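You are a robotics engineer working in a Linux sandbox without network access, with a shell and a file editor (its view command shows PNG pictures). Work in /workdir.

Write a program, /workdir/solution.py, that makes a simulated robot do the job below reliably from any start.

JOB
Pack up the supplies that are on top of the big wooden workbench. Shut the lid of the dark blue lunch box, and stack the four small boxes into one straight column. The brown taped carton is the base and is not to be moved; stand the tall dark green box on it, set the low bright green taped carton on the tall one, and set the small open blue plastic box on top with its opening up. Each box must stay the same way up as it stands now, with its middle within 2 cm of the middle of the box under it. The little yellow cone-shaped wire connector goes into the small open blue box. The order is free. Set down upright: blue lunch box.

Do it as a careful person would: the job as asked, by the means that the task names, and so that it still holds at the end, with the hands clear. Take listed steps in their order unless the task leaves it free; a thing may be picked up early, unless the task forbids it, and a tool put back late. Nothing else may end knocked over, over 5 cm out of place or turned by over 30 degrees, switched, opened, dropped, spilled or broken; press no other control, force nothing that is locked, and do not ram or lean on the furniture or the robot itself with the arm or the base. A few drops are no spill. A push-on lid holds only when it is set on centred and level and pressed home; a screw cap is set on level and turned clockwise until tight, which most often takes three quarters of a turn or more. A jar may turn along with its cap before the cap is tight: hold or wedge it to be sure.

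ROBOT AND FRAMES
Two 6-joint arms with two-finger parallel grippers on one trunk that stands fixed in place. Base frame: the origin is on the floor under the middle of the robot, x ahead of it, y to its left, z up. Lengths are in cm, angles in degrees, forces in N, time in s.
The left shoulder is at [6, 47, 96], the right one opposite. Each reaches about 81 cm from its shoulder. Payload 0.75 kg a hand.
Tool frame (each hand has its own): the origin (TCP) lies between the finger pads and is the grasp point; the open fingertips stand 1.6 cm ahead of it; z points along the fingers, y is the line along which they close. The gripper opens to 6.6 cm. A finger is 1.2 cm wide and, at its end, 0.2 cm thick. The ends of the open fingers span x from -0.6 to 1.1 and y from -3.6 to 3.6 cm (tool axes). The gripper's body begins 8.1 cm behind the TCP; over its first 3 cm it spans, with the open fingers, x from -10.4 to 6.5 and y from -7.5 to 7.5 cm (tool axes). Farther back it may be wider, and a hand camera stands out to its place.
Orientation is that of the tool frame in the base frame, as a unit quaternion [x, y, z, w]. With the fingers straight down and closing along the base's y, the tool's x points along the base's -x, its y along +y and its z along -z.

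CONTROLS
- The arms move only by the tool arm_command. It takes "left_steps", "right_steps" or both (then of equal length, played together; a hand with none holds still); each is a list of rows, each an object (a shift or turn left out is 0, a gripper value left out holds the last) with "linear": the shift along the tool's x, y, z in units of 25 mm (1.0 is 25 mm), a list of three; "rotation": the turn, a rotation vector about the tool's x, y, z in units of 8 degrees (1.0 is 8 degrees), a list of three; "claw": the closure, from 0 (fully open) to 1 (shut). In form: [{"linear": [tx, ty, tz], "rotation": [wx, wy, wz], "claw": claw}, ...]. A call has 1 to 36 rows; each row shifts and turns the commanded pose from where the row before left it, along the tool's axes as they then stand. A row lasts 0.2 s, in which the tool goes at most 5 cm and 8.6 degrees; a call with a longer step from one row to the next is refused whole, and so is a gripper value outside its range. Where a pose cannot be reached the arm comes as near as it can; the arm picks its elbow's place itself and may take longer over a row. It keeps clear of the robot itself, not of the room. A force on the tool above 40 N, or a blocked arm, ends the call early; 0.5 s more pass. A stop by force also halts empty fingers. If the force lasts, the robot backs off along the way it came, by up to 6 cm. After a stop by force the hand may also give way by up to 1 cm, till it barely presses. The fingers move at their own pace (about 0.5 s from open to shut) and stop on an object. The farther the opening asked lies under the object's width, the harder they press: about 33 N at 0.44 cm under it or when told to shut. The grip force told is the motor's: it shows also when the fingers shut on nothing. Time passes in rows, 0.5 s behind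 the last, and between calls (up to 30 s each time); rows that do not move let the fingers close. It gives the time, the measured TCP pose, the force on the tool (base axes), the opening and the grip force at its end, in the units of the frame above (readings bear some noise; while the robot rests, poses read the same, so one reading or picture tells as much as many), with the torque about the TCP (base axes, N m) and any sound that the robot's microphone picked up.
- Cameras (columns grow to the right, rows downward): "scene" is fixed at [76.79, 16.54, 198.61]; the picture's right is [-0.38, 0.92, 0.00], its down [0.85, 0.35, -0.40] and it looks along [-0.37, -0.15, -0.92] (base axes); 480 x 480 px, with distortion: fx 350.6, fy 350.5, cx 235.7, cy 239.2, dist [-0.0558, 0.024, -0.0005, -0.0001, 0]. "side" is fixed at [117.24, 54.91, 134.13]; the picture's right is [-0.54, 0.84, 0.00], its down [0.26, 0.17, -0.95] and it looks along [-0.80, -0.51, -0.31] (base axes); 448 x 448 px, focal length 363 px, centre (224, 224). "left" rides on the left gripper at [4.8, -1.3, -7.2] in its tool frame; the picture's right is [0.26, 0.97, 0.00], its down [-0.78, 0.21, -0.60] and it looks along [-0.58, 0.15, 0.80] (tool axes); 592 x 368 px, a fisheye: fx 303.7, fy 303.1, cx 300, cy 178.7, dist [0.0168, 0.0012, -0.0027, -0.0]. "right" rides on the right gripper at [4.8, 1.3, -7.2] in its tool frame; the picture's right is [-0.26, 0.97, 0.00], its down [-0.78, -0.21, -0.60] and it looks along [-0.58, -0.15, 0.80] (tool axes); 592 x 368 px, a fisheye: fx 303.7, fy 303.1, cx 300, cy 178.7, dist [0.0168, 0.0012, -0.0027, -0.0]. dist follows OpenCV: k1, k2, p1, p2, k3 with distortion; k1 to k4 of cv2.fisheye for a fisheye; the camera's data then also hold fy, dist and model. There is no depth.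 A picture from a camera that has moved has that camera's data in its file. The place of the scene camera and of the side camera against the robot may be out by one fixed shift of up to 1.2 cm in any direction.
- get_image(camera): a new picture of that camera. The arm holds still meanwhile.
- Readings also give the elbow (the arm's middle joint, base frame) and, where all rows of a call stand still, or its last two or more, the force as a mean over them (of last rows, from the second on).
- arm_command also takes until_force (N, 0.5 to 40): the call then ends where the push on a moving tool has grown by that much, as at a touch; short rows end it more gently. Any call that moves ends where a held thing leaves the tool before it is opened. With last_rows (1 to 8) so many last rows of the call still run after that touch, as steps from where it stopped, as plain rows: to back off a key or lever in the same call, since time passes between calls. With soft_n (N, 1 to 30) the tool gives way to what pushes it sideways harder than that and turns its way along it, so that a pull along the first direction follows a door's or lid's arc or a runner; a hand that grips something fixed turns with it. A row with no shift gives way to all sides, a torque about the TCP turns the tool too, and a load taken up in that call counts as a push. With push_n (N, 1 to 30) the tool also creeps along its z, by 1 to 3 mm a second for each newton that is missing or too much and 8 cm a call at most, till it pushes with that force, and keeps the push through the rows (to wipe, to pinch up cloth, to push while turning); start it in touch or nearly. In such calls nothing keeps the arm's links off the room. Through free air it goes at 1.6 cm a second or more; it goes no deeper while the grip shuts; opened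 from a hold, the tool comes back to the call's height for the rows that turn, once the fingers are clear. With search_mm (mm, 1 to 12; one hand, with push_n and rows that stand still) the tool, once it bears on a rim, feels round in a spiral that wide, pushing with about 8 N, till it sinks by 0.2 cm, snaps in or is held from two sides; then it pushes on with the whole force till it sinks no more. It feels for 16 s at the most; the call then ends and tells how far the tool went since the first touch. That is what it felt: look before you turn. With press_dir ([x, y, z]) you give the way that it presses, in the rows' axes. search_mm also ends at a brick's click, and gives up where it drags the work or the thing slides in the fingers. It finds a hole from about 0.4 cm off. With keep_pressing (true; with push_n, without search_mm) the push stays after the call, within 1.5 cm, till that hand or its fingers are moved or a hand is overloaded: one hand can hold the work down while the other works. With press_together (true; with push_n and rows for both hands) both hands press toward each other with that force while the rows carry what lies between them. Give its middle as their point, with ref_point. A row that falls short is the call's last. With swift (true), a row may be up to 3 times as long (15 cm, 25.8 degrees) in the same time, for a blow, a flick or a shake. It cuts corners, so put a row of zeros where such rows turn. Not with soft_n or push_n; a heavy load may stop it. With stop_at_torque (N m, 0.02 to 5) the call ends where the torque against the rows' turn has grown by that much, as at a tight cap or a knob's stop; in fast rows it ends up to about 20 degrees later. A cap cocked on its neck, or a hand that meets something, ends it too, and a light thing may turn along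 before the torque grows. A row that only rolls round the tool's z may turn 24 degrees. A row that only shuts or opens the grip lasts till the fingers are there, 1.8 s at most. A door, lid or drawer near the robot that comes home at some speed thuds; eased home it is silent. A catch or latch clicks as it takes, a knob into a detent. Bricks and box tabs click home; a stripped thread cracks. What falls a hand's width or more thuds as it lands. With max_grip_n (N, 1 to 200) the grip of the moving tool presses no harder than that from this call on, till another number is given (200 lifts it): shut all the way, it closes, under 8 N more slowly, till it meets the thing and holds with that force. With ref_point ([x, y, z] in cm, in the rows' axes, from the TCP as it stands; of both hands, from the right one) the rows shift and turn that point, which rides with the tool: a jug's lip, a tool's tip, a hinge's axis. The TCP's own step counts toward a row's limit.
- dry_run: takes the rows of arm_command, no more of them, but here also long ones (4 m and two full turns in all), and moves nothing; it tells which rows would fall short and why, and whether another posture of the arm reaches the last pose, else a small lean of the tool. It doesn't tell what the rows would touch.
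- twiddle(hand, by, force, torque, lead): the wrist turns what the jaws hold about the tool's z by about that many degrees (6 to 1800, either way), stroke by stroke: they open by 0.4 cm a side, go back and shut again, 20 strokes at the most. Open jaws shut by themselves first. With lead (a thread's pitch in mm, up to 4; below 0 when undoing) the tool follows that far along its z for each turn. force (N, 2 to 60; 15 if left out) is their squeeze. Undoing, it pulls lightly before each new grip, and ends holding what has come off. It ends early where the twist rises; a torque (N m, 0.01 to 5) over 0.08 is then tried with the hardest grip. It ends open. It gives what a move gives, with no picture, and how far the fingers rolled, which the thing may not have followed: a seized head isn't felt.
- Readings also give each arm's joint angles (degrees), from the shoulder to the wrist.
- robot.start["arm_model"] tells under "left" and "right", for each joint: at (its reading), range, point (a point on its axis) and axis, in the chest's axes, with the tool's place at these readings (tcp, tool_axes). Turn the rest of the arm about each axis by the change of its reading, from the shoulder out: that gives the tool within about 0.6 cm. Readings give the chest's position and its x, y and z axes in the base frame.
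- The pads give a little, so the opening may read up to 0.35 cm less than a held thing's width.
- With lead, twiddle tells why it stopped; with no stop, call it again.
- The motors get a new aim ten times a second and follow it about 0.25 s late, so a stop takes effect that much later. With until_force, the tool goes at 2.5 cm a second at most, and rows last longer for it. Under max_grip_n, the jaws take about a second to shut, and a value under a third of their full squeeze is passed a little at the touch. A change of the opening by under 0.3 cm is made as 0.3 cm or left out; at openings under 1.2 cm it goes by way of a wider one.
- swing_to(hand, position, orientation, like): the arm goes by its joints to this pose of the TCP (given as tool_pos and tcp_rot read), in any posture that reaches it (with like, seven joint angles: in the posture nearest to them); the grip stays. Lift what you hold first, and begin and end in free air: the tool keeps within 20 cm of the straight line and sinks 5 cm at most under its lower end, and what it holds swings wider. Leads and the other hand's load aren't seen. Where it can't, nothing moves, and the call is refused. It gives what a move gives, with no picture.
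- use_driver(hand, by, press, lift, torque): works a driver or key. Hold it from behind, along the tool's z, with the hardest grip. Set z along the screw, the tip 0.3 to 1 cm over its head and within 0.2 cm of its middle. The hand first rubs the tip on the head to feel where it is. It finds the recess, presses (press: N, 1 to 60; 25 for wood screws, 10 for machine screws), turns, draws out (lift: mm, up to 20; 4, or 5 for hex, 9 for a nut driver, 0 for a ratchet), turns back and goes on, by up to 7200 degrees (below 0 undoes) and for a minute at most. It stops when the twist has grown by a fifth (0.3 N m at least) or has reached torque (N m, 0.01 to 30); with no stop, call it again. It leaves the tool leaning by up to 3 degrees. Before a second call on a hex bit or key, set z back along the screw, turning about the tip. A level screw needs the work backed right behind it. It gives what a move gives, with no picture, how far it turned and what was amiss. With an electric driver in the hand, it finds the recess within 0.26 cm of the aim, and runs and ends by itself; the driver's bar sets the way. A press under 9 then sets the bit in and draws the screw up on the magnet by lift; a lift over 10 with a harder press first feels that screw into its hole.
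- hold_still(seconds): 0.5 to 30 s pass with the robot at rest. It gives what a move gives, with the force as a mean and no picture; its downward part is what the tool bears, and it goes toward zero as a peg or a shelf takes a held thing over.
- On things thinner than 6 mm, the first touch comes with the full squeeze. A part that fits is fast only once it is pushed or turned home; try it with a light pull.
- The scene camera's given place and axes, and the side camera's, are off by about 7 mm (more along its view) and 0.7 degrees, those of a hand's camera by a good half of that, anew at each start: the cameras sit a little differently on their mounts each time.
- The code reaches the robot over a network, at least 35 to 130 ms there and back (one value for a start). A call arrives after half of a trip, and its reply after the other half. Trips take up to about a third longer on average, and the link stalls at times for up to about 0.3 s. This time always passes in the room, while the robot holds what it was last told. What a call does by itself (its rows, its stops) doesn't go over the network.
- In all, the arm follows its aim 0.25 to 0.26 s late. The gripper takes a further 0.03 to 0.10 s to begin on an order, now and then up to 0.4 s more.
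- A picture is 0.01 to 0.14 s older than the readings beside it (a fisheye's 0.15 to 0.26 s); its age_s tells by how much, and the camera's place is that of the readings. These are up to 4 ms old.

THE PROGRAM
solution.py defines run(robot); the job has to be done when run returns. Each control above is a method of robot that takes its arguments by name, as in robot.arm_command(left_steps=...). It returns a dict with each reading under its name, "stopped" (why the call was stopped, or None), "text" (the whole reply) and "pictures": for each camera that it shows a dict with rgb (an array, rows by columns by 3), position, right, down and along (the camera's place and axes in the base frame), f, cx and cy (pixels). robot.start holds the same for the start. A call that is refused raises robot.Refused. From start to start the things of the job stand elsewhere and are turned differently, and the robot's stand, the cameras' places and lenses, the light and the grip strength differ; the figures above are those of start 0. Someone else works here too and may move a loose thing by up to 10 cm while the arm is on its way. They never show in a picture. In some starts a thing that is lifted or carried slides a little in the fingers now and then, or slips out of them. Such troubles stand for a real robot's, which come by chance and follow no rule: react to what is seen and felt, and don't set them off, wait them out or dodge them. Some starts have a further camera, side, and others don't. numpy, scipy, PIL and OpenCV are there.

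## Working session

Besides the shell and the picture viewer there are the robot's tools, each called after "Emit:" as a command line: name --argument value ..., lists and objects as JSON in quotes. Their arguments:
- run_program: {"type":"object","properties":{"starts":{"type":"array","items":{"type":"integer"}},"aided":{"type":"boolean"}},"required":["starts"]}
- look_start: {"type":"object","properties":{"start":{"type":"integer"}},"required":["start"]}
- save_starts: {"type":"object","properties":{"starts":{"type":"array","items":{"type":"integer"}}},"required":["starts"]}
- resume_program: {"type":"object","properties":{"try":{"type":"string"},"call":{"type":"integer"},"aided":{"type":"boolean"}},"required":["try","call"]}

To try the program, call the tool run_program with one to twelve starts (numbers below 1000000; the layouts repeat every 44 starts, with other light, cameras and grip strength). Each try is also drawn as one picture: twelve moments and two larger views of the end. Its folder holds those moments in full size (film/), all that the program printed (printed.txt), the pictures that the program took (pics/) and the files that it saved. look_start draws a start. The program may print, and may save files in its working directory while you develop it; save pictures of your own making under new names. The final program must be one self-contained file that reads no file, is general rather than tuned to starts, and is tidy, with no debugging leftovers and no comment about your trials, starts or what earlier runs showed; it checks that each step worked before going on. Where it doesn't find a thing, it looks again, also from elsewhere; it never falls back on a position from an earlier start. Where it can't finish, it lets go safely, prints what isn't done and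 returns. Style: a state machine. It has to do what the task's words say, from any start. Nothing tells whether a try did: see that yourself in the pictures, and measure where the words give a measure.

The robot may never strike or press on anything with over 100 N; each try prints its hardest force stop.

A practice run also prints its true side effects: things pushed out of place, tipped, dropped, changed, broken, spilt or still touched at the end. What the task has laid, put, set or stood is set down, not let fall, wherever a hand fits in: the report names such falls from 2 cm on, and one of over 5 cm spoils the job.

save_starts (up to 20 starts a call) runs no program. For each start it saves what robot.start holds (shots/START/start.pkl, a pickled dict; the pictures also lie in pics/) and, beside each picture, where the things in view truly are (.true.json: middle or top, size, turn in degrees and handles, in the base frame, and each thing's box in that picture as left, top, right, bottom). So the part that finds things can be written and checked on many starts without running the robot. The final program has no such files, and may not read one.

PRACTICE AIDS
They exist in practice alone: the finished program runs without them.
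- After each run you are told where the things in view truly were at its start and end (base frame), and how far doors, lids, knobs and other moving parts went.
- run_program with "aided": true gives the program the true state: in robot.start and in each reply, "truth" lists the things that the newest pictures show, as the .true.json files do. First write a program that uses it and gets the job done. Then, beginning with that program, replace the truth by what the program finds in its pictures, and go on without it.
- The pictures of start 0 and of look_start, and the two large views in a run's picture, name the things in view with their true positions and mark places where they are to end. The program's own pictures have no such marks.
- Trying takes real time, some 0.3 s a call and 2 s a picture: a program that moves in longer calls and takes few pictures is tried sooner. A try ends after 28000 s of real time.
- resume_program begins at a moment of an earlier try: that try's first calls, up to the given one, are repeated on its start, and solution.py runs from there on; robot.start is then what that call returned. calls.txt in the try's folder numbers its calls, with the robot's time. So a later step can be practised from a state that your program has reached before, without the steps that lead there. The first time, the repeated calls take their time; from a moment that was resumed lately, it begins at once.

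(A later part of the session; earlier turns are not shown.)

```bash
cd /workdir; sed -n 1,420p solution.py
```

```text
"""Shut the lunch box, put the wire connector into the open box and stack the four boxes.

The scene camera gives the layout. A hand's own camera lines its fingers up with what it grips,
and the other hand's camera watches each box on to the column. Boxes that the stacking arm
cannot reach are passed to it by way of the bench.

Lengths are in cm, angles in degrees, forces in N. A pose is a 4 x 4 matrix in the base frame.
"""
import contextlib
import copy
import itertools
from collections import Counter, defaultdict
from dataclasses import dataclass
from enum import Enum, IntEnum, auto

import cv2
import numpy as np
from scipy.linalg import block_diag
from scipy.spatial.transform import Rotation

BENCH = 90.0
WORK_AREA = ((40.0, 82.0), (-64.0, 66.0))
CLUTTER_X = 77.0
X, Y, Z = np.eye(3)
RANDOM = np.random.default_rng(0)


class Trouble(Exception):
    """A step did not work out."""


class Stopped(Trouble):
    """The robot ended a move early."""


# ---------------------------------------------------------------------------------- geometry

def turn(axis, degrees):
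    """Rotation matrices about axis 0, 1 or 2."""
    angle = np.radians(np.asarray(degrees, float))
    i, j = (axis + 1) % 3, (axis + 2) % 3
    matrix = np.zeros(angle.shape + (3, 3))
    matrix[..., axis, axis] = 1
    matrix[..., i, i] = matrix[..., j, j] = np.cos(angle)
    matrix[..., j, i], matrix[..., i, j] = np.sin(angle), -np.sin(angle)
    return matrix


def pose_of(position=(0, 0, 0), axes=np.eye(3)):
    position = np.asarray(position, float)
    pose = np.zeros(np.broadcast_shapes(position.shape[:-1], axes.shape[:-2]) + (4, 4))
    pose[..., :3, :3], pose[..., :3, 3], pose[..., 3, 3] = axes, position, 1
    return pose


def inverse(pose):
    axes = np.swapaxes(pose[..., :3, :3], -1, -2)
    return pose_of(-(axes @ pose[..., :3, 3:])[..., 0], axes)


def carry(pose, points):
    """Points given in a pose's frame, in the frame around it."""
    return points @ np.swapaxes(pose[..., :3, :3], -1, -2) + pose[..., None, :3, 3]


def shifted(pose, shift):
    return pose_of(shift) @ pose


def twist(values, pivot):
    """The motion by a shift and a rotation vector (six values) about a pivot."""
    axes = Rotation.from_rotvec(values[..., 3:].reshape(-1, 3), degrees=True).as_matrix()
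    axes = axes.reshape(values.shape[:-1] + (3, 3))
    return pose_of(values[..., :3] + pivot - axes @ pivot, axes)


def between(start, end):
    """The shift and the rotation vector, in base axes, from one pose to another."""
    turned = Rotation.from_matrix(end[:3, :3] @ start[:3, :3].T).as_rotvec(degrees=True)
    return np.r_[end[:3, 3] - start[:3, 3], turned]


def wrap(angle, period=360):
    return (angle + period / 2) % period - period / 2


def heading(vector):
    return np.degrees(np.arctan2(vector[..., 1], vector[..., 0]))


def lean(pose):
    return np.degrees(np.arccos(np.clip(pose[..., 2, 2], -1, 1)))


def norm(vectors):
    return np.sqrt((np.asarray(vectors) ** 2).sum(-1))


def grid(*ranges):
    return np.stack(np.meshgrid(*ranges, indexing="ij"), -1).reshape(-1, len(ranges))


def cells(length, spacing):
    """The middles of equal cells that fill a length centred on zero."""
    count = max(1, round(length / spacing))
    return (np.arange(count) + 0.5) * length / count - length / 2


def resampled(rows, places, new_places):
    return np.transpose([np.interp(new_places, places, column) for column in rows.T])


def ramp(values, zero, one):
    return np.clip((values - zero) / (one - zero), 0, 1)


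class Paint(IntEnum):
    BLUE = 0
    NAVY = 1
    GREEN = 2
    DARK = 3
    YELLOW = 4
    BROWN = 5
    TAPE = 6
    GREEN_SIDE = 7
    BROWN_SIDE = 8
    GLOSSY_DARK = 9
    GLOSSY_BLUE = 10
    FINGER = 11
    BEHIND_FINGER = 12


# ------------------------------------------------------------------------------------ shapes

@dataclass
class Edge:
    """A straight edge, where two faces meet or where two paints meet on one face."""
    middle: np.ndarray
    half: np.ndarray
    faces: tuple
    paint: Paint
    inward: np.ndarray
    radius: float = 0.0
    crease_shift: np.ndarray = 0.0


class Shape:
    """What a camera sees of a thing: small coloured patches of its surface, and its edges."""

    def __init__(self, size):
        self.size = np.array(size, float)
        self.points, self.normals = np.zeros((0, 3)), np.zeros((0, 3))
        self.areas, self.paints = np.zeros(0), np.zeros(0, int)
        self.edges = []

    def add_patches(self, points, normals, area, paints):
        count = len(points)
        self.points = np.r_[self.points, points]
        self.normals = np.r_[self.normals, np.broadcast_to(normals, (count, 3))]
        self.areas = np.r_[self.areas, np.broadcast_to(area, count)]
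        self.paints = np.r_[self.paints, np.broadcast_to(paints, count)]

    def add_block(self, size, paint_at, spacing, pose=np.eye(4)):
        """The six faces of a block; paint_at(points, normal) tells their colours."""
        size = np.array(size, float)
        for axis, side in itertools.product(range(3), (-1, 1)):
            ranges = [cells(length, spacing) for length in size]
            ranges[axis] = [side * size[axis] / 2]
            points, normal = grid(*ranges), side * np.eye(3)[axis]
            self.add_patches(carry(pose, points), pose[:3, :3] @ normal,
                             size.prod() / size[axis] / len(points), paint_at(points, normal))

    def add_prism(self, ring, height, paint, spacing, pose, taper=1.0):
        """A solid on a convex ring of floor points; its top is the ring shrunk to `taper`."""
        low, high = carry(pose, ring), carry(pose, ring * taper + Z * height)
        axis, foot, head = pose[:3, 2], low.mean(0), high.mean(0)
        sides = np.cross(np.roll(low, -1, 0) - low, high - low)
        normals = sides / norm(sides)[:, None]
        for i, j in zip(range(-1, len(ring) - 1), range(len(ring))):
            length = norm(low[j] - low[i])
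            for near, far, normal in (((low[i], low[j]), (high[i], high[j]), normals[i]),
                                      ((low[i], low[j]), (foot, foot), -axis),
                                      ((high[i], high[j]), (head, head), axis)):
                depth = norm(np.cross(far[0] - near[0], near[1] - near[0])) / norm(near[1] - near[0])
                u, v = grid(cells(1, spacing / length) + 0.5, cells(1, spacing / depth) + 0.5).T[..., None]
                points = (1 - v) * (near[0] + u * (near[1] - near[0])) + v * (far[0] + u * (far[1] - far[0]))
                widths = (1 - v[:, 0]) * norm(near[1] - near[0]) + v[:, 0] * norm(far[1] - far[0])
                self.add_patches(points, normal, widths * depth / len(points), paint)
            for a, b, other, radius in ((low[i], low[j], -axis, 0), (high[i], high[j], axis, 0),
                                        (low[j], high[j], normals[j], 1e-6)):
                self.edges.append(Edge((a + b) / 2, (b - a) / 2, (normals[i], other), paint,
                                       -normals[i] - other, radius))

    def add_outline(self, paint, corner=0.0, wall=0.0):
        """The twelve edges; upright ones may be rounded, and an open top has walls."""
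        for axis, a, b in itertools.product(range(3), (-1, 1), (-1, 1)):
            along, first, second = np.roll(np.eye(3), -axis, 0) * [[1], [a], [b]]
            outward = first + second
            self.edges.append(Edge(outward * self.size / 2, along * (self.size / 2 - corner),
                                   (first, second), paint, -outward, corner * (axis == 2),
                                   -wall * (outward - Z) * (outward[2] > 0)))


def plain_box(size, paint, corner, wall=0.0):
    shape = Shape(size)
    shape.add_block(size, lambda points, normal: paint, 0.7)
    shape.add_outline(paint, corner, wall)
    return shape


def taped_carton(size, paint, labelled, tape_width, tape_drop):
    """Tape runs along the top and down both ends; either long side may bear the label."""
    length, _, height = size

    def paint_at(points, normal):
        taped = (np.abs(points[:, 1]) < tape_width / 2) & (points[:, 2] > height / 2 - tape_drop)
        return np.where(taped, Paint.TAPE, labelled if normal[1] else paint)

    shape = Shape(size)
    shape.add_block(size, paint_at, 0.55)
    shape.add_outline(paint)
    for side in (-1, 1):
        across = side * Y * tape_width / 2
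        shape.edges.append(Edge(across + Z * height / 2, X * length / 2, (Z,), paint, side * Y))
        for end in (-X, X):
            middle = end * length / 2 + across + Z * (height - tape_drop) / 2
            shape.edges.append(Edge(middle, Z * tape_drop / 2, (end,), paint, side * Y))
        middle = side * X * length / 2 + Z * (height / 2 - tape_drop)
        shape.edges.append(Edge(middle, Y * tape_width / 2, (side * X,), paint, -Z))
    return shape


def rounded(length, width, radius, steps):
    """The ring of floor points of a rectangle with round corners, anticlockwise."""
    return np.array([turn(2, 90 * corner + angle) @ X * radius
                     + np.sign(turn(2, 90 * corner + 45) @ X) * [length / 2 - radius, width / 2 - radius, 0]
                     for corner in range(4) for angle in cells(90, 90 / steps) + 45])


def winged_cone(lying_towards=None):
    """The connector, on its wide end or on its side with its tip towards a heading."""
    shape, frame = Shape((2.4, 1.5, 2.4)), np.eye(4)
    if lying_towards is not None:
        frame = pose_of(-0.6 * Z, turn(2, lying_towards) @ turn(1, 98) @ turn(2, 90))
    shape.add_prism(rounded(1.5, 1.5, 0.75, 3), 2.4, Paint.YELLOW, 0.2, frame @ pose_of(-1.2 * Z), 0.55)
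    for side in (-1, 1):
        shape.add_block((0.52, 0.2, 1.0), lambda points, normal: Paint.YELLOW, 0.2,
                        frame @ pose_of((side * 0.94, 0, -0.45)))
    return shape


def fingertips(opening):
    """The outline of the fingers' ends as the hand's own camera sees it, in the tool frame."""
    shape = Shape((2.6, opening, 2.8))
    for side in (-1, 1):
        corners = (np.array([(1.39, 1.31, -1.2), (0.81, 0.16, 1.6), (0.81, 0, 1.6), (-0.17, 0, 1.6),
                             (-1.18, 0.28, -1.2)]) + Y * opening / 2) * [1, side, 1]
        middle = corners.mean(0)
        for a, b in corners[[(0, 1), (2, 3), (3, 4)], :]:
            shape.edges.append(Edge((a + b) / 2, (b - a) / 2, (X - Z,), Paint.FINGER, middle - (a + b) / 2))
            for share, paint in itertools.product((0.1, 0.25, 0.5), (Paint.FINGER, Paint.BEHIND_FINGER)):
                rim = np.linspace(a, b, 12)
                points = rim + (share if paint is Paint.FINGER else -share) * (middle - rim)
                shape.add_patches(points, X - Z, 0.05, paint)
    return shape


LUNCH_BOX_SIZE = np.array([13.9, 21.1, 4.3])
LID_THICKNESS, LID_OPEN = 2.4, 105
HINGE = np.array([-7.1, 0.0, 2.25])


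def lid_pose(angle):
    """The lid's frame in the lunch box's: its origin is the middle of the lid's underside."""
    return pose_of(HINGE, turn(1, -angle)) @ pose_of(-HINGE * X)


def lunch_box(angle):
    shape = Shape(LUNCH_BOX_SIZE)
    ring = rounded(*LUNCH_BOX_SIZE[:2] + 0.4, 2.2, 2)
    rim_downwards = pose_of(LUNCH_BOX_SIZE * Z / 2, turn(0, 180))
    shape.add_prism(ring, LUNCH_BOX_SIZE[2], Paint.NAVY, 1.2, rim_downwards, 0.9)
    shape.add_prism(ring, LID_THICKNESS, Paint.NAVY, 1.2, lid_pose(angle), 0.92)
    return shape

# ------------------------------------------------------------------------------------ seeing

WOOD = np.array([0.12, -0.25, 5.1])  # a colour: the logs of red over green, blue over green, and green


def camera_pose(picture):
    axes = Rotation.from_matrix(np.transpose([picture[key] for key in ("right", "down", "along")]))
    return pose_of(picture["position"], axes.as_matrix())


class View:
    """One picture, with its camera and how well each pixel matches each paint."""

    def __init__(self, picture, camera=None):
        self.camera, self.pose = camera, camera_pose(picture)
        self.focal = np.array([picture["f"], picture.get("fy", picture["f"])])
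        self.centre = np.array([picture["cx"], picture["cy"]])
        self.fisheye = picture.get("model") == "fisheye"
        self.distortion = np.array(picture.get("dist", np.zeros(5)), float)
        self.rgb = np.asarray(picture["rgb"], np.float32)
        self.opponent = cv2.GaussianBlur(self.rgb, (0, 0), 0.6) @ np.float32(
            [[0.33, 2.0, 0.0], [0.34, -2.0, 1.3], [0.33, 0.0, -1.3]])
        logs = np.log(cv2.GaussianBlur(self.rgb, (0, 0), 1.0 if self.fisheye else 0.6) + 4)
        self.colours = logs @ np.float32([[1, 0, 0], [-1, -1, 1], [0, 1, 0]])
        self.matches = np.zeros((len(Paint),) + self.rgb.shape[:2], np.float32)
        self.open = np.ones(self.rgb.shape[:2], np.float32)

    def bench_colours(self):
        """The colours in the directions in which the bench's top is mostly bare."""
        places = grid(np.arange(48, CLUTTER_X - 3), np.arange(-45, 46), [BENCH])
        colours = self.sample(self.colours, self.pixels(carry(inverse(self.pose), places))[None])[0]
        return colours[colours[:, 2] > 0]

    def match_paints(self, wood):
        """Match the paints, with the bare wood, which has about this colour, as the reference."""
        least_light = wood[2] - 0.48
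        for reach in (0.09, 0.05, 0.04):
            bare = (np.abs(self.colours - wood)[..., :2] < [reach, reach + 0.02]).all(-1)
            bare &= self.colours[..., 2] > least_light
            if bare.mean() > 0.03:
                wood = np.median(self.colours[bare], axis=0)
        red, blue, light = np.moveaxis(self.colours - wood + WOOD * [1, 1, 0], -1, 0)
        grey = ramp(np.hypot(red - 0.03, blue + 0.04), 0.15, 0.09)
        match = self.matches
        match[Paint.BLUE] = (ramp(red, -0.08, -0.2) * ramp(blue, -0.02, 0.1)
                             * ramp(red + 0.8 * blue, 0.04, -0.04))
        match[Paint.NAVY] = (ramp(blue, 0.08, 0.2) * ramp(red, 0.0, -0.05)
                             * ramp(red + 0.8 * blue, -0.04, 0.04))
        match[Paint.GREEN] = ramp(red, 0.0, -0.14) * ramp(blue, -0.1, -0.18)
        match[Paint.DARK] = (ramp(light, -0.15, -0.45) * ramp(red, 0.03, -0.06) * ramp(red, -0.3, -0.2)
                             * ramp(blue, 0.12, 0.04) * ramp(blue, -0.26, -0.18))
        match[Paint.YELLOW] = ramp(blue, -0.48, -0.62) * ramp(red, 0.32, 0.24) * ramp(red, -0.05, 0.03)
        match[Paint.BROWN] = (ramp(red, 0.12, 0.18) * ramp(red, 0.36, 0.3)
                              * ramp(blue, -0.2, -0.28) * ramp(blue, -0.56, -0.46))
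        match[Paint.TAPE] = np.maximum(
            ramp(blue - red * 0.5, -0.42, -0.52) * ramp(red, 0.02, 0.1) * ramp(red, 0.32, 0.26),
            0.5 * ramp(light, 0.15, 0.3))
        match[Paint.GREEN_SIDE] = np.maximum(match[Paint.GREEN], 0.7 * grey)
        match[Paint.BROWN_SIDE] = np.maximum(match[Paint.BROWN], 0.7 * grey)
        cool = ramp(red, 0.02, -0.03) * ramp(red, -0.22, -0.15) * ramp(np.abs(blue + 0.04), 0.14, 0.08)
        teal = ramp(red, -0.04, -0.1) * ramp(red, -0.35, -0.28) * ramp(np.abs(blue), 0.16, 0.1)
        match[Paint.GLOSSY_DARK] = np.max([match[Paint.DARK], 0.8 * cool * ramp(light, 0.6, -0.1),
                                           0.8 * teal * ramp(light, 0.15, -0.15), 0.55 * grey,
                                           0.55 * ramp(light, -0.3, -0.55) * ramp(blue, 0.12, 0.04)], axis=0)
        glare = (ramp(light, -0.3, -0.05) * ramp(blue, -0.07, -0.02) * ramp(red, 0.01, -0.03)
                 * ramp(red, -0.3, -0.2) * (0.65 + 0.3 * ramp(blue - red, 0.04, 0.16)))
        match[Paint.GLOSSY_BLUE] = np.maximum(match[Paint.BLUE], glare)

    def mark_fingers(self, before):
        """Take for the fingers whatever differs from a picture in which they stood elsewhere."""
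        above_fingers = np.s_[:len(self.rgb) // 6]
        gain = np.exp(np.median((self.colours - before.colours)[above_fingers][..., 2]))
        moved = ramp(norm(cv2.GaussianBlur(self.opponent - gain * before.opponent, (0, 0), 1.2)), 8, 20)
        self.matches[Paint.FINGER], self.matches[Paint.BEHIND_FINGER] = moved, 1 - moved

    def pixels(self, points):
        """Where points given in the camera's frame show."""
        k = self.distortion
        if self.fisheye:
            radius = norm(points[..., :2])[..., None] + 1e-9
            angle = np.arctan2(radius, points[..., 2:])
            square = angle * angle
            bent = angle * (1 + square * (k[0] + square * (k[1] + square * (k[2] + square * k[3]))))
            flat = points[..., :2] * np.where(angle < 1.6, bent, angle) / radius
        else:
            flat = points[..., :2] / np.maximum(points[..., 2:], 1e-3)
            square = (flat * flat).sum(-1, keepdims=True)
            skew = k[[3, 2]] * square + 2 * flat * (flat @ k[[3, 2]])[..., None]
            flat = flat * (1 + square * (k[0] + square * (k[1] + square * k[4]))) + skew
        return flat * self.focal + self.centre

    @staticmethod
    def sample(image, pixels):
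        """The image's values at rows of pixels; zero outside it."""
        pixels = np.clip(pixels, -9, 9999).astype(np.float32)
        return cv2.remap(image, pixels[..., 0], pixels[..., 1], cv2.INTER_LINEAR)

    def cover(self, shape, relative, chosen):
        """Per pose of the shape in the camera's frame: the area of its patches that matches
        their paint, and the area of them that shows at all (both in pixels)."""
        points = carry(relative, shape.points[chosen])
        normals = shape.normals[chosen] @ np.swapaxes(relative[..., :3, :3], -1, -2)
        facing = np.maximum(-(normals * points).sum(-1), 0) / norm(points) ** 3
        pixels = self.pixels(points)
        areas = facing * shape.areas[chosen] * self.focal.prod() * self.sample(self.open, pixels)
        matching = np.zeros(len(relative))
        for paint in np.unique(shape.paints[chosen]):
            mine = shape.paints[chosen] == paint
            matching += (self.sample(self.matches[paint], pixels[:, mine]) * areas[:, mine]).sum(-1)
        return matching, areas.sum(-1)


def hidden_behind(eye, points, blocks, balls):
    """Which points are hidden from the eye by blocks (pose, size) or balls (x, y, z, radius)."""
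    hidden = np.zeros(len(points), bool)
    for pose, size in blocks:
        origin = carry(inverse(pose), eye[None])
        rays = carry(inverse(pose), points) - origin + 1e-9
        ends = (np.multiply.outer([-0.5, 0.5], size)[:, None] - origin) / rays
        enter, leave = ends.min(0).max(-1), ends.max(0).min(-1)
        hidden |= (enter < leave) & (leave > 0) & (enter < 0.995)
    if len(balls):
        rays, middles = points - eye, balls[:, :3] - eye
        nearest = np.clip(rays @ middles.T / norm(rays)[:, None] ** 2, 0, 1)
        hidden |= (norm(nearest[..., None] * rays[:, None] - middles) < balls[:, 3]).any(-1)
    return hidden


class Fit:
    """The pose of a shape that best explains a view.

    Both the shape and the camera may be off from where they are thought to be. `doubt` holds the
    standard deviations of the shape's shift and turn along its own axes; `camera_doubt` is the
    square root of the covariance of the camera's shift and turn about `pivot`.
    """
```

Emit:
run_program --starts '[288,292,258,259,260,261,262,263,264,265,266,267]'

```text
start 288: the program ran to its end; ended at 568 s after 238 calls; force stops 0; side effects: none; picture: runs/066_start288/film.png
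truly, at the start (base frame, cm): lunch box lid middle [42.8, -29.0, 101.0], turned to 105.0 degrees (shut 0.0, open 105.0); screw box middle [48.9, -5.5, 97.5], turned 0.0 degrees; box of cabinet screws middle [49.4, 5.8, 93.0], turned -122.0 degrees; box of brads middle [53.1, 17.0, 92.0], turned 0.0 degrees; wall box middle [50.6, 42.1, 93.5], turned 0.0 degrees; wire connector middle [56.8, 35.6, 91.2], turned -36.0 degrees; lunch box middle [54.0, -29.0, 92.1], turned 90.0 degrees
truly, at the end (base frame, cm): lunch box lid middle [54.2, -29.0, 96.7], turned to -0.0 degrees (shut 0.0, open 105.0); screw box middle [49.4, 5.9, 103.5], turned 57.0 degrees; box of cabinet screws middle [49.4, 5.8, 93.0], turned -122.0 degrees; box of brads middle [49.7, 6.1, 113.0], turned -86.0 degrees; wall box middle [49.9, 6.6, 118.5], turned -48.0 degrees; wire connector middle [49.7, 5.9, 116.0], turned 144.0 degrees; lunch box middle [53.9, -29.0, 92.2], turned 90.0 degrees
truly, parts that move: lunch box lid turns from 0 (shut) to 105 (open) degrees: 105 at the start, -0 to 105 on the way, -0 at the end; hanging cleat first screw slides from 0 (shut) to 18 (open) mm: 0 at the start, 0 to 0 on the way, 0 at the end; hanging cleat second screw slides from 0 (shut) to 18 (open) mm: 0 at the start, 0 to 0 on the way, 0 at the end
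The job is done.

start 292: the program ran to its end; ended at 619 s after 318 calls; force stops 0; side effects: none; picture: runs/066_start292/film.png
truly, at the start (base frame, cm): lunch box lid middle [42.8, -39.0, 101.0], turned to 105.0 degrees (shut 0.0, open 105.0); screw box middle [51.0, -17.0, 97.5], turned 0.0 degrees; box of cabinet screws middle [51.6, -0.3, 93.0], turned 107.0 degrees; box of brads middle [56.9, 10.2, 92.0], turned 0.0 degrees; wall box middle [54.9, 36.1, 93.5], turned 0.0 degrees; wire connector middle [48.2, 21.8, 91.2], turned 126.0 degrees
truly, at the end (base frame, cm): lunch box lid middle [54.3, -39.0, 96.7], turned to -0.0 degrees (shut 0.0, open 105.0); screw box middle [51.6, -0.4, 103.5], turned 85.0 degrees; box of cabinet screws middle [51.6, -0.3, 93.0], turned 107.0 degrees; box of brads middle [51.6, -0.1, 112.9], turned -51.0 degrees; wall box middle [51.6, 0.1, 118.4], turned -53.0 degrees; wire connector middle [53.5, -2.2, 115.9], turned -132.0 degrees; lunch box middle [54.0, -39.0, 92.2], turned 90.0 degrees
truly, parts that move: lunch box lid turns from 0 (shut) to 105 (open) degrees: 105 at the start, -0 to 105 on the way, -0 at the end; hanging cleat second screw slides from 0 (shut) to 18 (open) mm: 0 at the start, 0 to 0 on the way, 0 at the end
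The job is done.

start 258: the program ran to its end; ended at 551 s after 272 calls; force stops 0; side effects: none; picture: runs/066_start258/film.png
truly, at the start (base frame, cm): lunch box lid middle [42.8, -29.0, 101.0], turned to 105.0 degrees (shut 0.0, open 105.0); screw box middle [57.2, -0.2, 97.5], turned 0.0 degrees; box of cabinet screws middle [59.1, 10.3, 93.0], turned 13.0 degrees; box of brads middle [58.0, 25.0, 92.0], turned 0.0 degrees; wall box middle [64.2, 34.1, 93.5], turned 0.0 degrees; wire connector middle [49.9, 43.8, 91.2], turned 48.0 degrees; lunch box middle [54.0, -29.0, 92.1], turned 90.0 degrees
truly, at the end (base frame, cm): lunch box lid middle [54.1, -29.1, 96.7], turned to -0.0 degrees (shut 0.0, open 105.0); screw box middle [59.0, 10.1, 103.5], turned 13.0 degrees; box of cabinet screws middle [59.1, 10.3, 93.0], turned 13.0 degrees; box of brads middle [59.0, 10.3, 113.0], turned -17.0 degrees; wall box middle [59.0, 10.4, 118.5], turned -25.0 degrees; wire connector middle [61.3, 9.1, 116.6], turned 171.0 degrees; lunch box middle [53.8, -29.1, 92.2], turned 90.0 degrees
truly, parts that move: lunch box lid turns from 0 (shut) to 105 (open) degrees: 105 at the start, -0 to 105 on the way, -0 at the end; hanging cleat first screw slides from 0 (shut) to 18 (open) mm: 0 at the start, 0 to 0 on the way, 0 at the end; hanging cleat second screw slides from 0 (shut) to 18 (open) mm: 0 at the start, 0 to 0 on the way, 0 at the end; heat gun switch turns from 0 (shut) to 50 (open) degrees: -0 at the start, -0 to -0 on the way, -0 at the end; voltage pen power button slides from 0 (shut) to 3 (open) mm: -0 at the start, -0 to -0 on the way, -0 at the end
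PICK: the bright green carton does not show in front of the fingers
The job is done.

start 259: the program ran to its end; ended at 634 s after 278 calls; force stops 0; side effects: none; picture: runs/066_start259/film.png
truly, at the start (base frame, cm): lunch box lid middle [42.8, -49.0, 101.0], turned to 105.0 degrees (shut 0.0, open 105.0); screw box middle [66.3, -23.1, 97.5], turned 0.0 degrees; box of cabinet screws middle [54.9, -7.4, 93.0], turned 17.0 degrees; box of brads middle [66.1, 8.6, 92.0], turned 0.0 degrees; wall box middle [49.5, 29.8, 93.5], turned 0.0 degrees; wire connector middle [46.1, 1.5, 91.2], turned 93.0 degrees
truly, at the end (base frame, cm): lunch box lid middle [54.5, -49.0, 96.7], turned to -0.0 degrees (shut 0.0, open 105.0); screw box middle [54.9, -7.5, 103.5], turned 16.0 degrees; box of cabinet screws middle [54.9, -7.4, 93.0], turned 17.0 degrees; box of brads middle [54.8, -7.8, 113.0], turned 16.0 degrees; wall box middle [54.9, -8.0, 118.5], turned 25.0 degrees; wire connector middle [55.6, -7.6, 116.0], turned 1.0 degrees; lunch box middle [54.2, -49.0, 92.2], turned 90.0 degrees
truly, parts that move: lunch box lid turns from 0 (shut) to 105 (open) degrees: 105 at the start, -0 to 105 on the way, -0 at the end; hanging cleat first screw slides from 0 (shut) to 18 (open) mm: 0 at the start, 0 to 0 on the way, 0 at the end; hanging cleat second screw slides from 0 (shut) to 18 (open) mm: 0 at the start, 0 to 0 on the way, 0 at the end; voltage pen power button slides from 0 (shut) to 3 (open) mm: -0 at the start, -0 to -0 on the way, -0 at the end; heat gun switch turns from 0 (shut) to 50 (open) degrees: -0 at the start, -0 to -0 on the way, -0 at the end
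The job is done.

start 260: the program ran to its end; ended at 745 s after 391 calls; force stops 0; side effects: none; picture: runs/066_start260/film.png
truly, at the start (base frame, cm): lunch box lid middle [47.8, -44.0, 101.0], turned to 105.0 degrees (shut 0.0, open 105.0); screw box middle [69.0, -25.1, 97.5], turned 0.0 degrees; box of cabinet screws middle [67.0, -14.7, 93.0], turned 28.0 degrees; box of brads middle [62.6, 11.2, 92.0], turned 0.0 degrees; wall box middle [55.8, 27.6, 93.5], turned 0.0 degrees; wire connector middle [51.3, 17.8, 91.2], turned -58.0 degrees
truly, at the end (base frame, cm): lunch box lid middle [59.1, -44.0, 96.7], turned to -0.0 degrees (shut 0.0, open 105.0); screw box middle [67.0, -14.7, 103.5], turned 22.0 degrees; box of cabinet screws middle [67.0, -14.7, 93.0], turned 28.0 degrees; box of brads middle [66.7, -14.6, 113.0], turned -158.0 degrees; wall box middle [66.5, -14.6, 118.5], turned 24.0 degrees; wire connector middle [67.9, -14.1, 116.0], turned 55.0 degrees; lunch box middle [58.9, -44.0, 92.2], turned 90.0 degrees
truly, parts that move: lunch box lid turns from 0 (shut) to 105 (open) degrees: 105 at the start, -0 to 105 on the way, -0 at the end; hanging cleat first screw slides from 0 (shut) to 18 (open) mm: 0 at the start, 0 to 0 on the way, 0 at the end; hanging cleat second screw slides from 0 (shut) to 18 (open) mm: 0 at the start, 0 to 0 on the way, 0 at the end
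The job is done.

start 261: the program ran to its end; ended at 942 s after 504 calls; force stops 5, the hardest at 40 N; side effects: none; picture: runs/066_start261/film.png
truly, at the start (base frame, cm): lunch box lid middle [47.8, -34.0, 101.0], turned to 105.0 degrees (shut 0.0, open 105.0); screw box middle [69.0, -10.6, 97.5], turned 0.0 degrees; box of cabinet screws middle [56.7, 15.6, 93.0], turned 82.0 degrees; box of brads middle [67.6, 17.8, 92.0], turned 0.0 degrees; wall box middle [57.5, 32.5, 93.5], turned 0.0 degrees; wire connector middle [70.5, 31.0, 91.2], turned -103.0 degrees
truly, at the end (base frame, cm): lunch box lid middle [59.3, -34.0, 96.7], turned to -0.0 degrees (shut 0.0, open 105.0); screw box middle [56.7, 15.6, 103.5], turned -75.0 degrees; box of cabinet screws middle [56.7, 15.6, 93.0], turned 82.0 degrees; box of brads middle [56.6, 15.6, 113.0], turned -31.0 degrees; wall box middle [56.7, 15.6, 118.5], turned -31.0 degrees; wire connector middle [54.4, 16.7, 116.0], turned -85.0 degrees
truly, parts that move: lunch box lid turns from 0 (shut) to 105 (open) degrees: 105 at the start, -0 to 105 on the way, -0 at the end; hanging cleat first screw slides from 0 (shut) to 18 (open) mm: 0 at the start, 0 to 0 on the way, 0 at the end; hanging cleat second screw slides from 0 (shut) to 18 (open) mm: 0 at the start, 0 to 0 on the way, 0 at the end; heat gun switch turns from 0 (shut) to 50 (open) degrees: -0 at the start, -0 to -0 on the way, -0 at the end; voltage pen power button slides from 0 (shut) to 3 (open) mm: -0 at the start, -0 to -0 on the way, -0 at the end
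STOW: the wire connector slipped out of the fingers
The job is done.

start 262: the program ran to its end; ended at 651 s after 355 calls; force stops 1, the hardest at 40 N; side effects: none; picture: runs/066_start262/film.png
truly, at the start (base frame, cm): lunch box lid middle [42.8, -29.0, 101.0], turned to 105.0 degrees (shut 0.0, open 105.0); screw box middle [57.3, -4.4, 97.5], turned 0.0 degrees; box of cabinet screws middle [65.4, 13.6, 93.0], turned -145.0 degrees; box of brads middle [49.6, 17.5, 92.0], turned 0.0 degrees; wall box middle [52.2, 35.1, 93.5], turned 0.0 degrees; wire connector middle [67.3, 31.8, 91.2], turned -6.0 degrees; lunch box middle [54.0, -29.0, 92.1], turned 90.0 degrees
truly, at the end (base frame, cm): lunch box lid middle [54.4, -28.9, 96.7], turned to -0.0 degrees (shut 0.0, open 105.0); screw box middle [65.2, 13.2, 103.5], turned 177.0 degrees; box of cabinet screws middle [65.4, 13.6, 93.0], turned -145.0 degrees; box of brads middle [65.1, 13.5, 113.0], turned -26.0 degrees; wall box middle [65.1, 13.6, 118.5], turned -26.0 degrees; wire connector middle [64.6, 13.1, 116.6], turned 32.0 degrees; lunch box middle [54.1, -28.9, 92.2], turned 90.0 degrees
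truly, parts that move: lunch box lid turns from 0 (shut) to 105 (open) degrees: 105 at the start, -0 to 105 on the way, -0 at the end; hanging cleat first screw slides from 0 (shut) to 18 (open) mm: 0 at the start, 0 to 0 on the way, 0 at the end; hanging cleat second screw slides from 0 (shut) to 18 (open) mm: 0 at the start, 0 to 0 on the way, 0 at the end; heat gun switch turns from 0 (shut) to 50 (open) degrees: -0 at the start, -0 to -0 on the way, -0 at the end; voltage pen power button slides from 0 (shut) to 3 (open) mm: -0 at the start, -0 to -0 on the way, -0 at the end; nailing block first nail slides from 0 (shut) to 25 (open) mm: 0 at the start, 0 to 0 on the way, 0 at the end
The job is done.

start 263: the program ran to its end; ended at 551 s after 273 calls; force stops 0; side effects: none; picture: runs/066_start263/film.png
truly, at the start (base frame, cm): lunch box lid middle [42.8, -34.0, 101.0], turned to 105.0 degrees (shut 0.0, open 105.0); screw box middle [62.7, -4.7, 97.5], turned 0.0 degrees; box of cabinet screws middle [49.9, -4.9, 93.0], turned -5.0 degrees; box of brads middle [58.8, 14.3, 92.0], turned 0.0 degrees; wall box middle [57.4, 34.0, 93.5], turned 0.0 degrees; wire connector middle [57.2, 41.1, 91.2], turned -15.0 degrees; lunch box middle [54.0, -34.0, 92.1], turned 90.0 degrees
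truly, at the end (base frame, cm): lunch box lid middle [54.5, -34.0, 96.7], turned to -0.0 degrees (shut 0.0, open 105.0); screw box middle [49.8, -4.9, 103.5], turned -5.0 degrees; box of cabinet screws middle [49.9, -4.9, 93.0], turned -5.0 degrees; box of brads middle [49.4, -4.9, 112.9], turned -43.0 degrees; wall box middle [49.1, -4.9, 118.4], turned -44.0 degrees; wire connector middle [48.9, -3.4, 115.9], turned -53.0 degrees; lunch box middle [54.2, -34.0, 92.2], turned 90.0 degrees
truly, parts that move: lunch box lid turns from 0 (shut) to 105 (open) degrees: 105 at the start, -0 to 105 on the way, -0 at the end; hanging cleat first screw slides from 0 (shut) to 18 (open) mm: 0 at the start, 0 to 0 on the way, 0 at the end; hanging cleat second screw slides from 0 (shut) to 18 (open) mm: 0 at the start, 0 to 0 on the way, 0 at the end
The job is done.

start 264: the program ran to its end; ended at 689 s after 335 calls; force stops 0; side effects: none; picture: runs/066_start264/film.png
truly, at the start (base frame, cm): lunch box lid middle [42.8, -39.0, 101.0], turned to 105.0 degrees (shut 0.0, open 105.0); screw box middle [49.0, -18.6, 97.5], turned 0.0 degrees; box of cabinet screws middle [64.9, -6.8, 93.0], turned -127.0 degrees; box of brads middle [66.4, 12.7, 92.0], turned 0.0 degrees; wall box middle [60.7, 43.8, 93.5], turned 0.0 degrees; wire connector middle [62.1, 24.6, 91.2], turned 125.0 degrees
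truly, at the end (base frame, cm): lunch box lid middle [54.1, -39.0, 96.7], turned to -0.0 degrees (shut 0.0, open 105.0); screw box middle [64.6, -6.8, 103.5], turned 46.0 degrees; box of cabinet screws middle [64.9, -6.8, 93.0], turned -127.0 degrees; box of brads middle [64.3, -6.6, 113.0], turned -148.0 degrees; wall box middle [64.3, -6.7, 118.5], turned -148.0 degrees; wire connector middle [64.7, -7.9, 116.6], turned -127.0 degrees; lunch box middle [53.9, -39.0, 92.2], turned 90.0 degrees
truly, parts that move: lunch box lid turns from 0 (shut) to 105 (open) degrees: 105 at the start, -0 to 105 on the way, -0 at the end; hanging cleat first screw slides from 0 (shut) to 18 (open) mm: 0 at the start, 0 to 0 on the way, 0 at the end; hanging cleat second screw slides from 0 (shut) to 18 (open) mm: 0 at the start, 0 to 0 on the way, 0 at the end; heat gun switch turns from 0 (shut) to 50 (open) degrees: -0 at the start, -0 to -0 on the way, -0 at the end; voltage pen power button slides from 0 (shut) to 3 (open) mm: -0 at the start, -0 to -0 on the way, -0 at the end
The job is done.

start 265: the program ran to its end; ended at 516 s after 258 calls; force stops 0; side effects: none; picture: runs/066_start265/film.png
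truly, at the start (base frame, cm): lunch box lid middle [42.8, -39.0, 101.0], turned to 105.0 degrees (shut 0.0, open 105.0); screw box middle [64.2, -8.0, 97.5], turned 0.0 degrees; box of cabinet screws middle [51.0, 1.8, 93.0], turned 46.0 degrees; box of brads middle [50.3, 21.8, 92.0], turned 0.0 degrees; wall box middle [55.3, 29.2, 93.5], turned 0.0 degrees; wire connector middle [65.2, 20.6, 91.2], turned 71.0 degrees
truly, at the end (base frame, cm): lunch box lid middle [54.5, -39.0, 96.7], turned to -0.0 degrees (shut 0.0, open 105.0); screw box middle [50.9, 1.6, 103.5], turned 38.0 degrees; box of cabinet screws middle [51.0, 1.8, 93.0], turned 46.0 degrees; box of brads middle [50.9, 1.8, 113.0], turned -14.0 degrees; wall box middle [51.0, 2.0, 118.5], turned -28.0 degrees; wire connector middle [48.6, 2.0, 116.0], turned -48.0 degrees; lunch box middle [54.3, -39.0, 92.2], turned 90.0 degrees
truly, parts that move: lunch box lid turns from 0 (shut) to 105 (open) degrees: 105 at the start, -0 to 105 on the way, -0 at the end; hanging cleat first screw slides from 0 (shut) to 18 (open) mm: 0 at the start, 0 to 0 on the way, 0 at the end; hanging cleat second screw slides from 0 (shut) to 18 (open) mm: 0 at the start, 0 to 0 on the way, 0 at the end; voltage pen power button slides from 0 (shut) to 3 (open) mm: -0 at the start, -0 to -0 on the way, -0 at the end; heat gun switch turns from 0 (shut) to 50 (open) degrees: -0 at the start, -0 to -0 on the way, -0 at the end
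The job is done.

start 266: the program ran to its end; ended at 592 s after 264 calls; force stops 0; side effects: none; picture: runs/066_start266/film.png
truly, at the start (base frame, cm): lunch box lid middle [42.8, -39.0, 101.0], turned to 105.0 degrees (shut 0.0, open 105.0); screw box middle [64.0, -22.9, 97.5], turned 0.0 degrees; box of cabinet screws middle [50.0, 2.3, 93.0], turned -33.0 degrees; box of brads middle [61.4, 16.5, 92.0], turned 0.0 degrees; wall box middle [64.9, 39.6, 93.5], turned 0.0 degrees; wire connector middle [62.4, 31.1, 91.2], turned -78.0 degrees
truly, at the end (base frame, cm): lunch box lid middle [54.3, -39.0, 96.7], turned to -0.0 degrees (shut 0.0, open 105.0); screw box middle [49.8, 2.3, 103.5], turned 12.0 degrees; box of cabinet screws middle [50.0, 2.3, 93.0], turned -33.0 degrees; box of brads middle [49.7, 2.3, 112.9], turned -25.0 degrees; wall box middle [49.5, 2.3, 118.4], turned -34.0 degrees; wire connector middle [50.2, 0.2, 115.9], turned -85.0 degrees; lunch box middle [54.0, -39.0, 92.2], turned 90.0 degrees
truly, parts that move: lunch box lid turns from 0 (shut) to 105 (open) degrees: 105 at the start, -0 to 105 on the way, -0 at the end; hanging cleat first screw slides from 0 (shut) to 18 (open) mm: 0 at the start, 0 to 0 on the way, 0 at the end; hanging cleat second screw slides from 0 (shut) to 18 (open) mm: 0 at the start, 0 to 0 on the way, 0 at the end; heat gun switch turns from 0 (shut) to 50 (open) degrees: -0 at the start, -0 to -0 on the way, -0 at the end
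PICK: the wire connector does not show in front of the fingers
The job is done.

start 267: the program ran to its end; ended at 566 s after 322 calls; force stops 1, the hardest at 40 N; side effects: none; picture: runs/066_start267/film.png
truly, at the start (base frame, cm): lunch box lid middle [42.8, -39.0, 101.0], turned to 105.0 degrees (shut 0.0, open 105.0); screw box middle [64.8, -17.7, 97.5], turned 0.0 degrees; box of cabinet screws middle [58.1, -1.7, 93.0], turned -125.0 degrees; box of brads middle [65.8, 16.8, 92.0], turned 0.0 degrees; wall box middle [57.3, 30.6, 93.5], turned 0.0 degrees; wire connector middle [46.9, 12.1, 91.2], turned -42.0 degrees
truly, at the end (base frame, cm): lunch box lid middle [53.9, -39.0, 96.7], turned to -0.0 degrees (shut 0.0, open 105.0); screw box middle [58.1, -1.9, 103.5], turned 56.0 degrees; box of cabinet screws middle [58.1, -1.7, 93.0], turned -125.0 degrees; box of brads middle [58.2, -1.7, 113.0], turned -41.0 degrees; wall box middle [58.2, -1.7, 118.5], turned -42.0 degrees; wire connector middle [61.2, -3.0, 116.0], turned 132.0 degrees; lunch box middle [53.7, -39.0, 92.2], turned 90.0 degrees
truly, parts that move: lunch box lid turns from 0 (shut) to 105 (open) degrees: 105 at the start, -0 to 105 on the way, -0 at the end; hanging cleat first screw slides from 0 (shut) to 18 (open) mm: 0 at the start, 0 to 0 on the way, 0 at the end; hanging cleat second screw slides from 0 (shut) to 18 (open) mm: 0 at the start, 0 to 0 on the way, 0 at the end; voltage pen power button slides from 0 (shut) to 3 (open) mm: -0 at the start, -0 to -0 on the way, -0 at the end
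The job is done.
```

View /workdir/runs/066_start261/film.png

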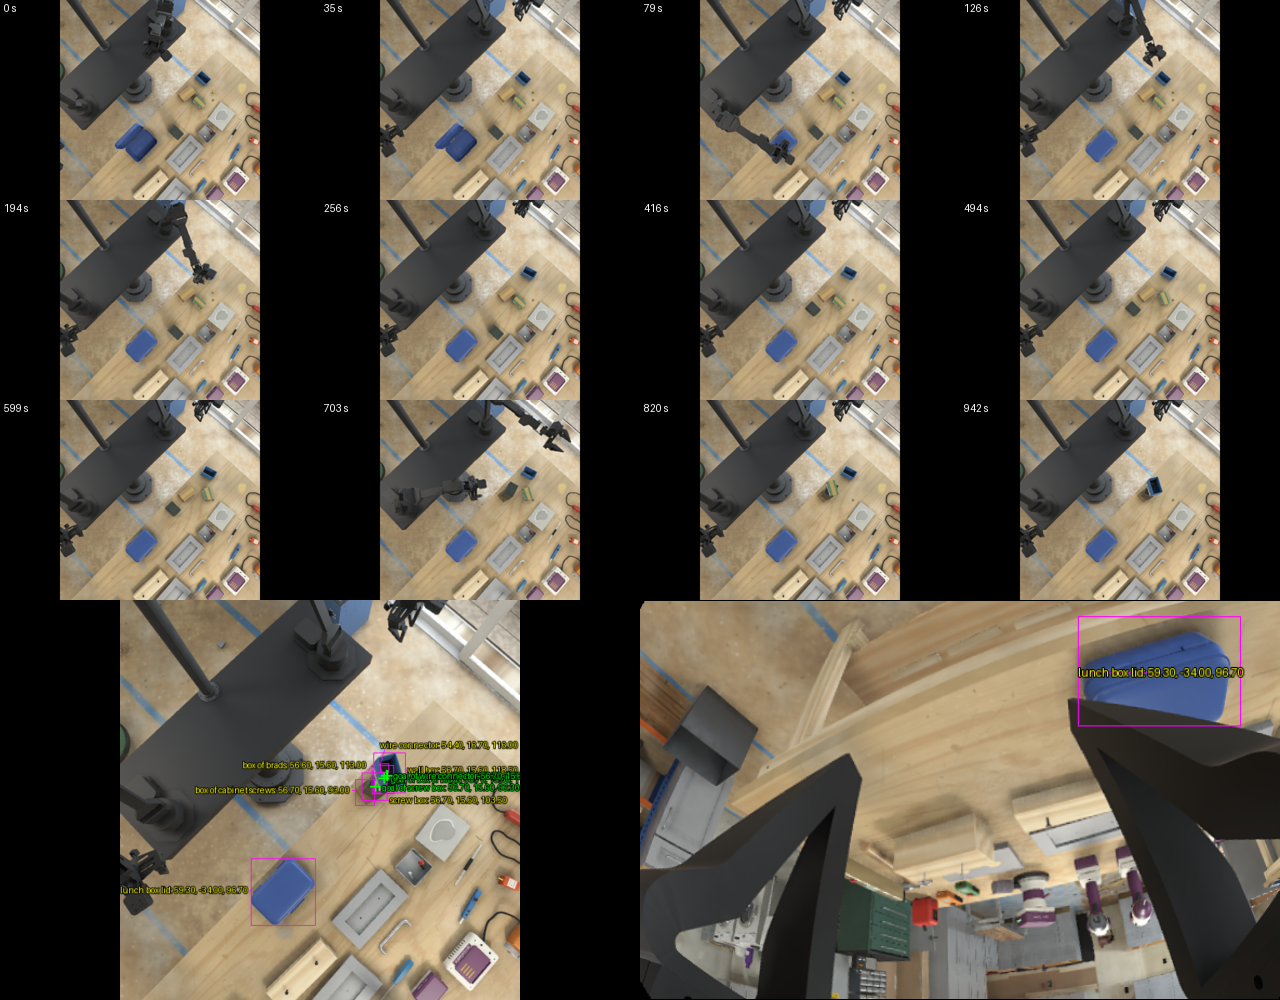

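```bash
cd /workdir; cat runs/066_start261/printed.txt; grep -n -i "stop" runs/066_start261/calls.txt | head -20; head -5 runs/066_start261/calls.txt; ls runs/066_start261
```

```text
STOW: the wire connector slipped out of the fingers
The job is done.
1 0.8 s swing_to
2 4.4 s arm_command
3 5.2 s swing_to
4 6.0 s swing_to
5 7.0 s swing_to
calls.txt
film
film.png
pics
printed.txt
solution.py
```

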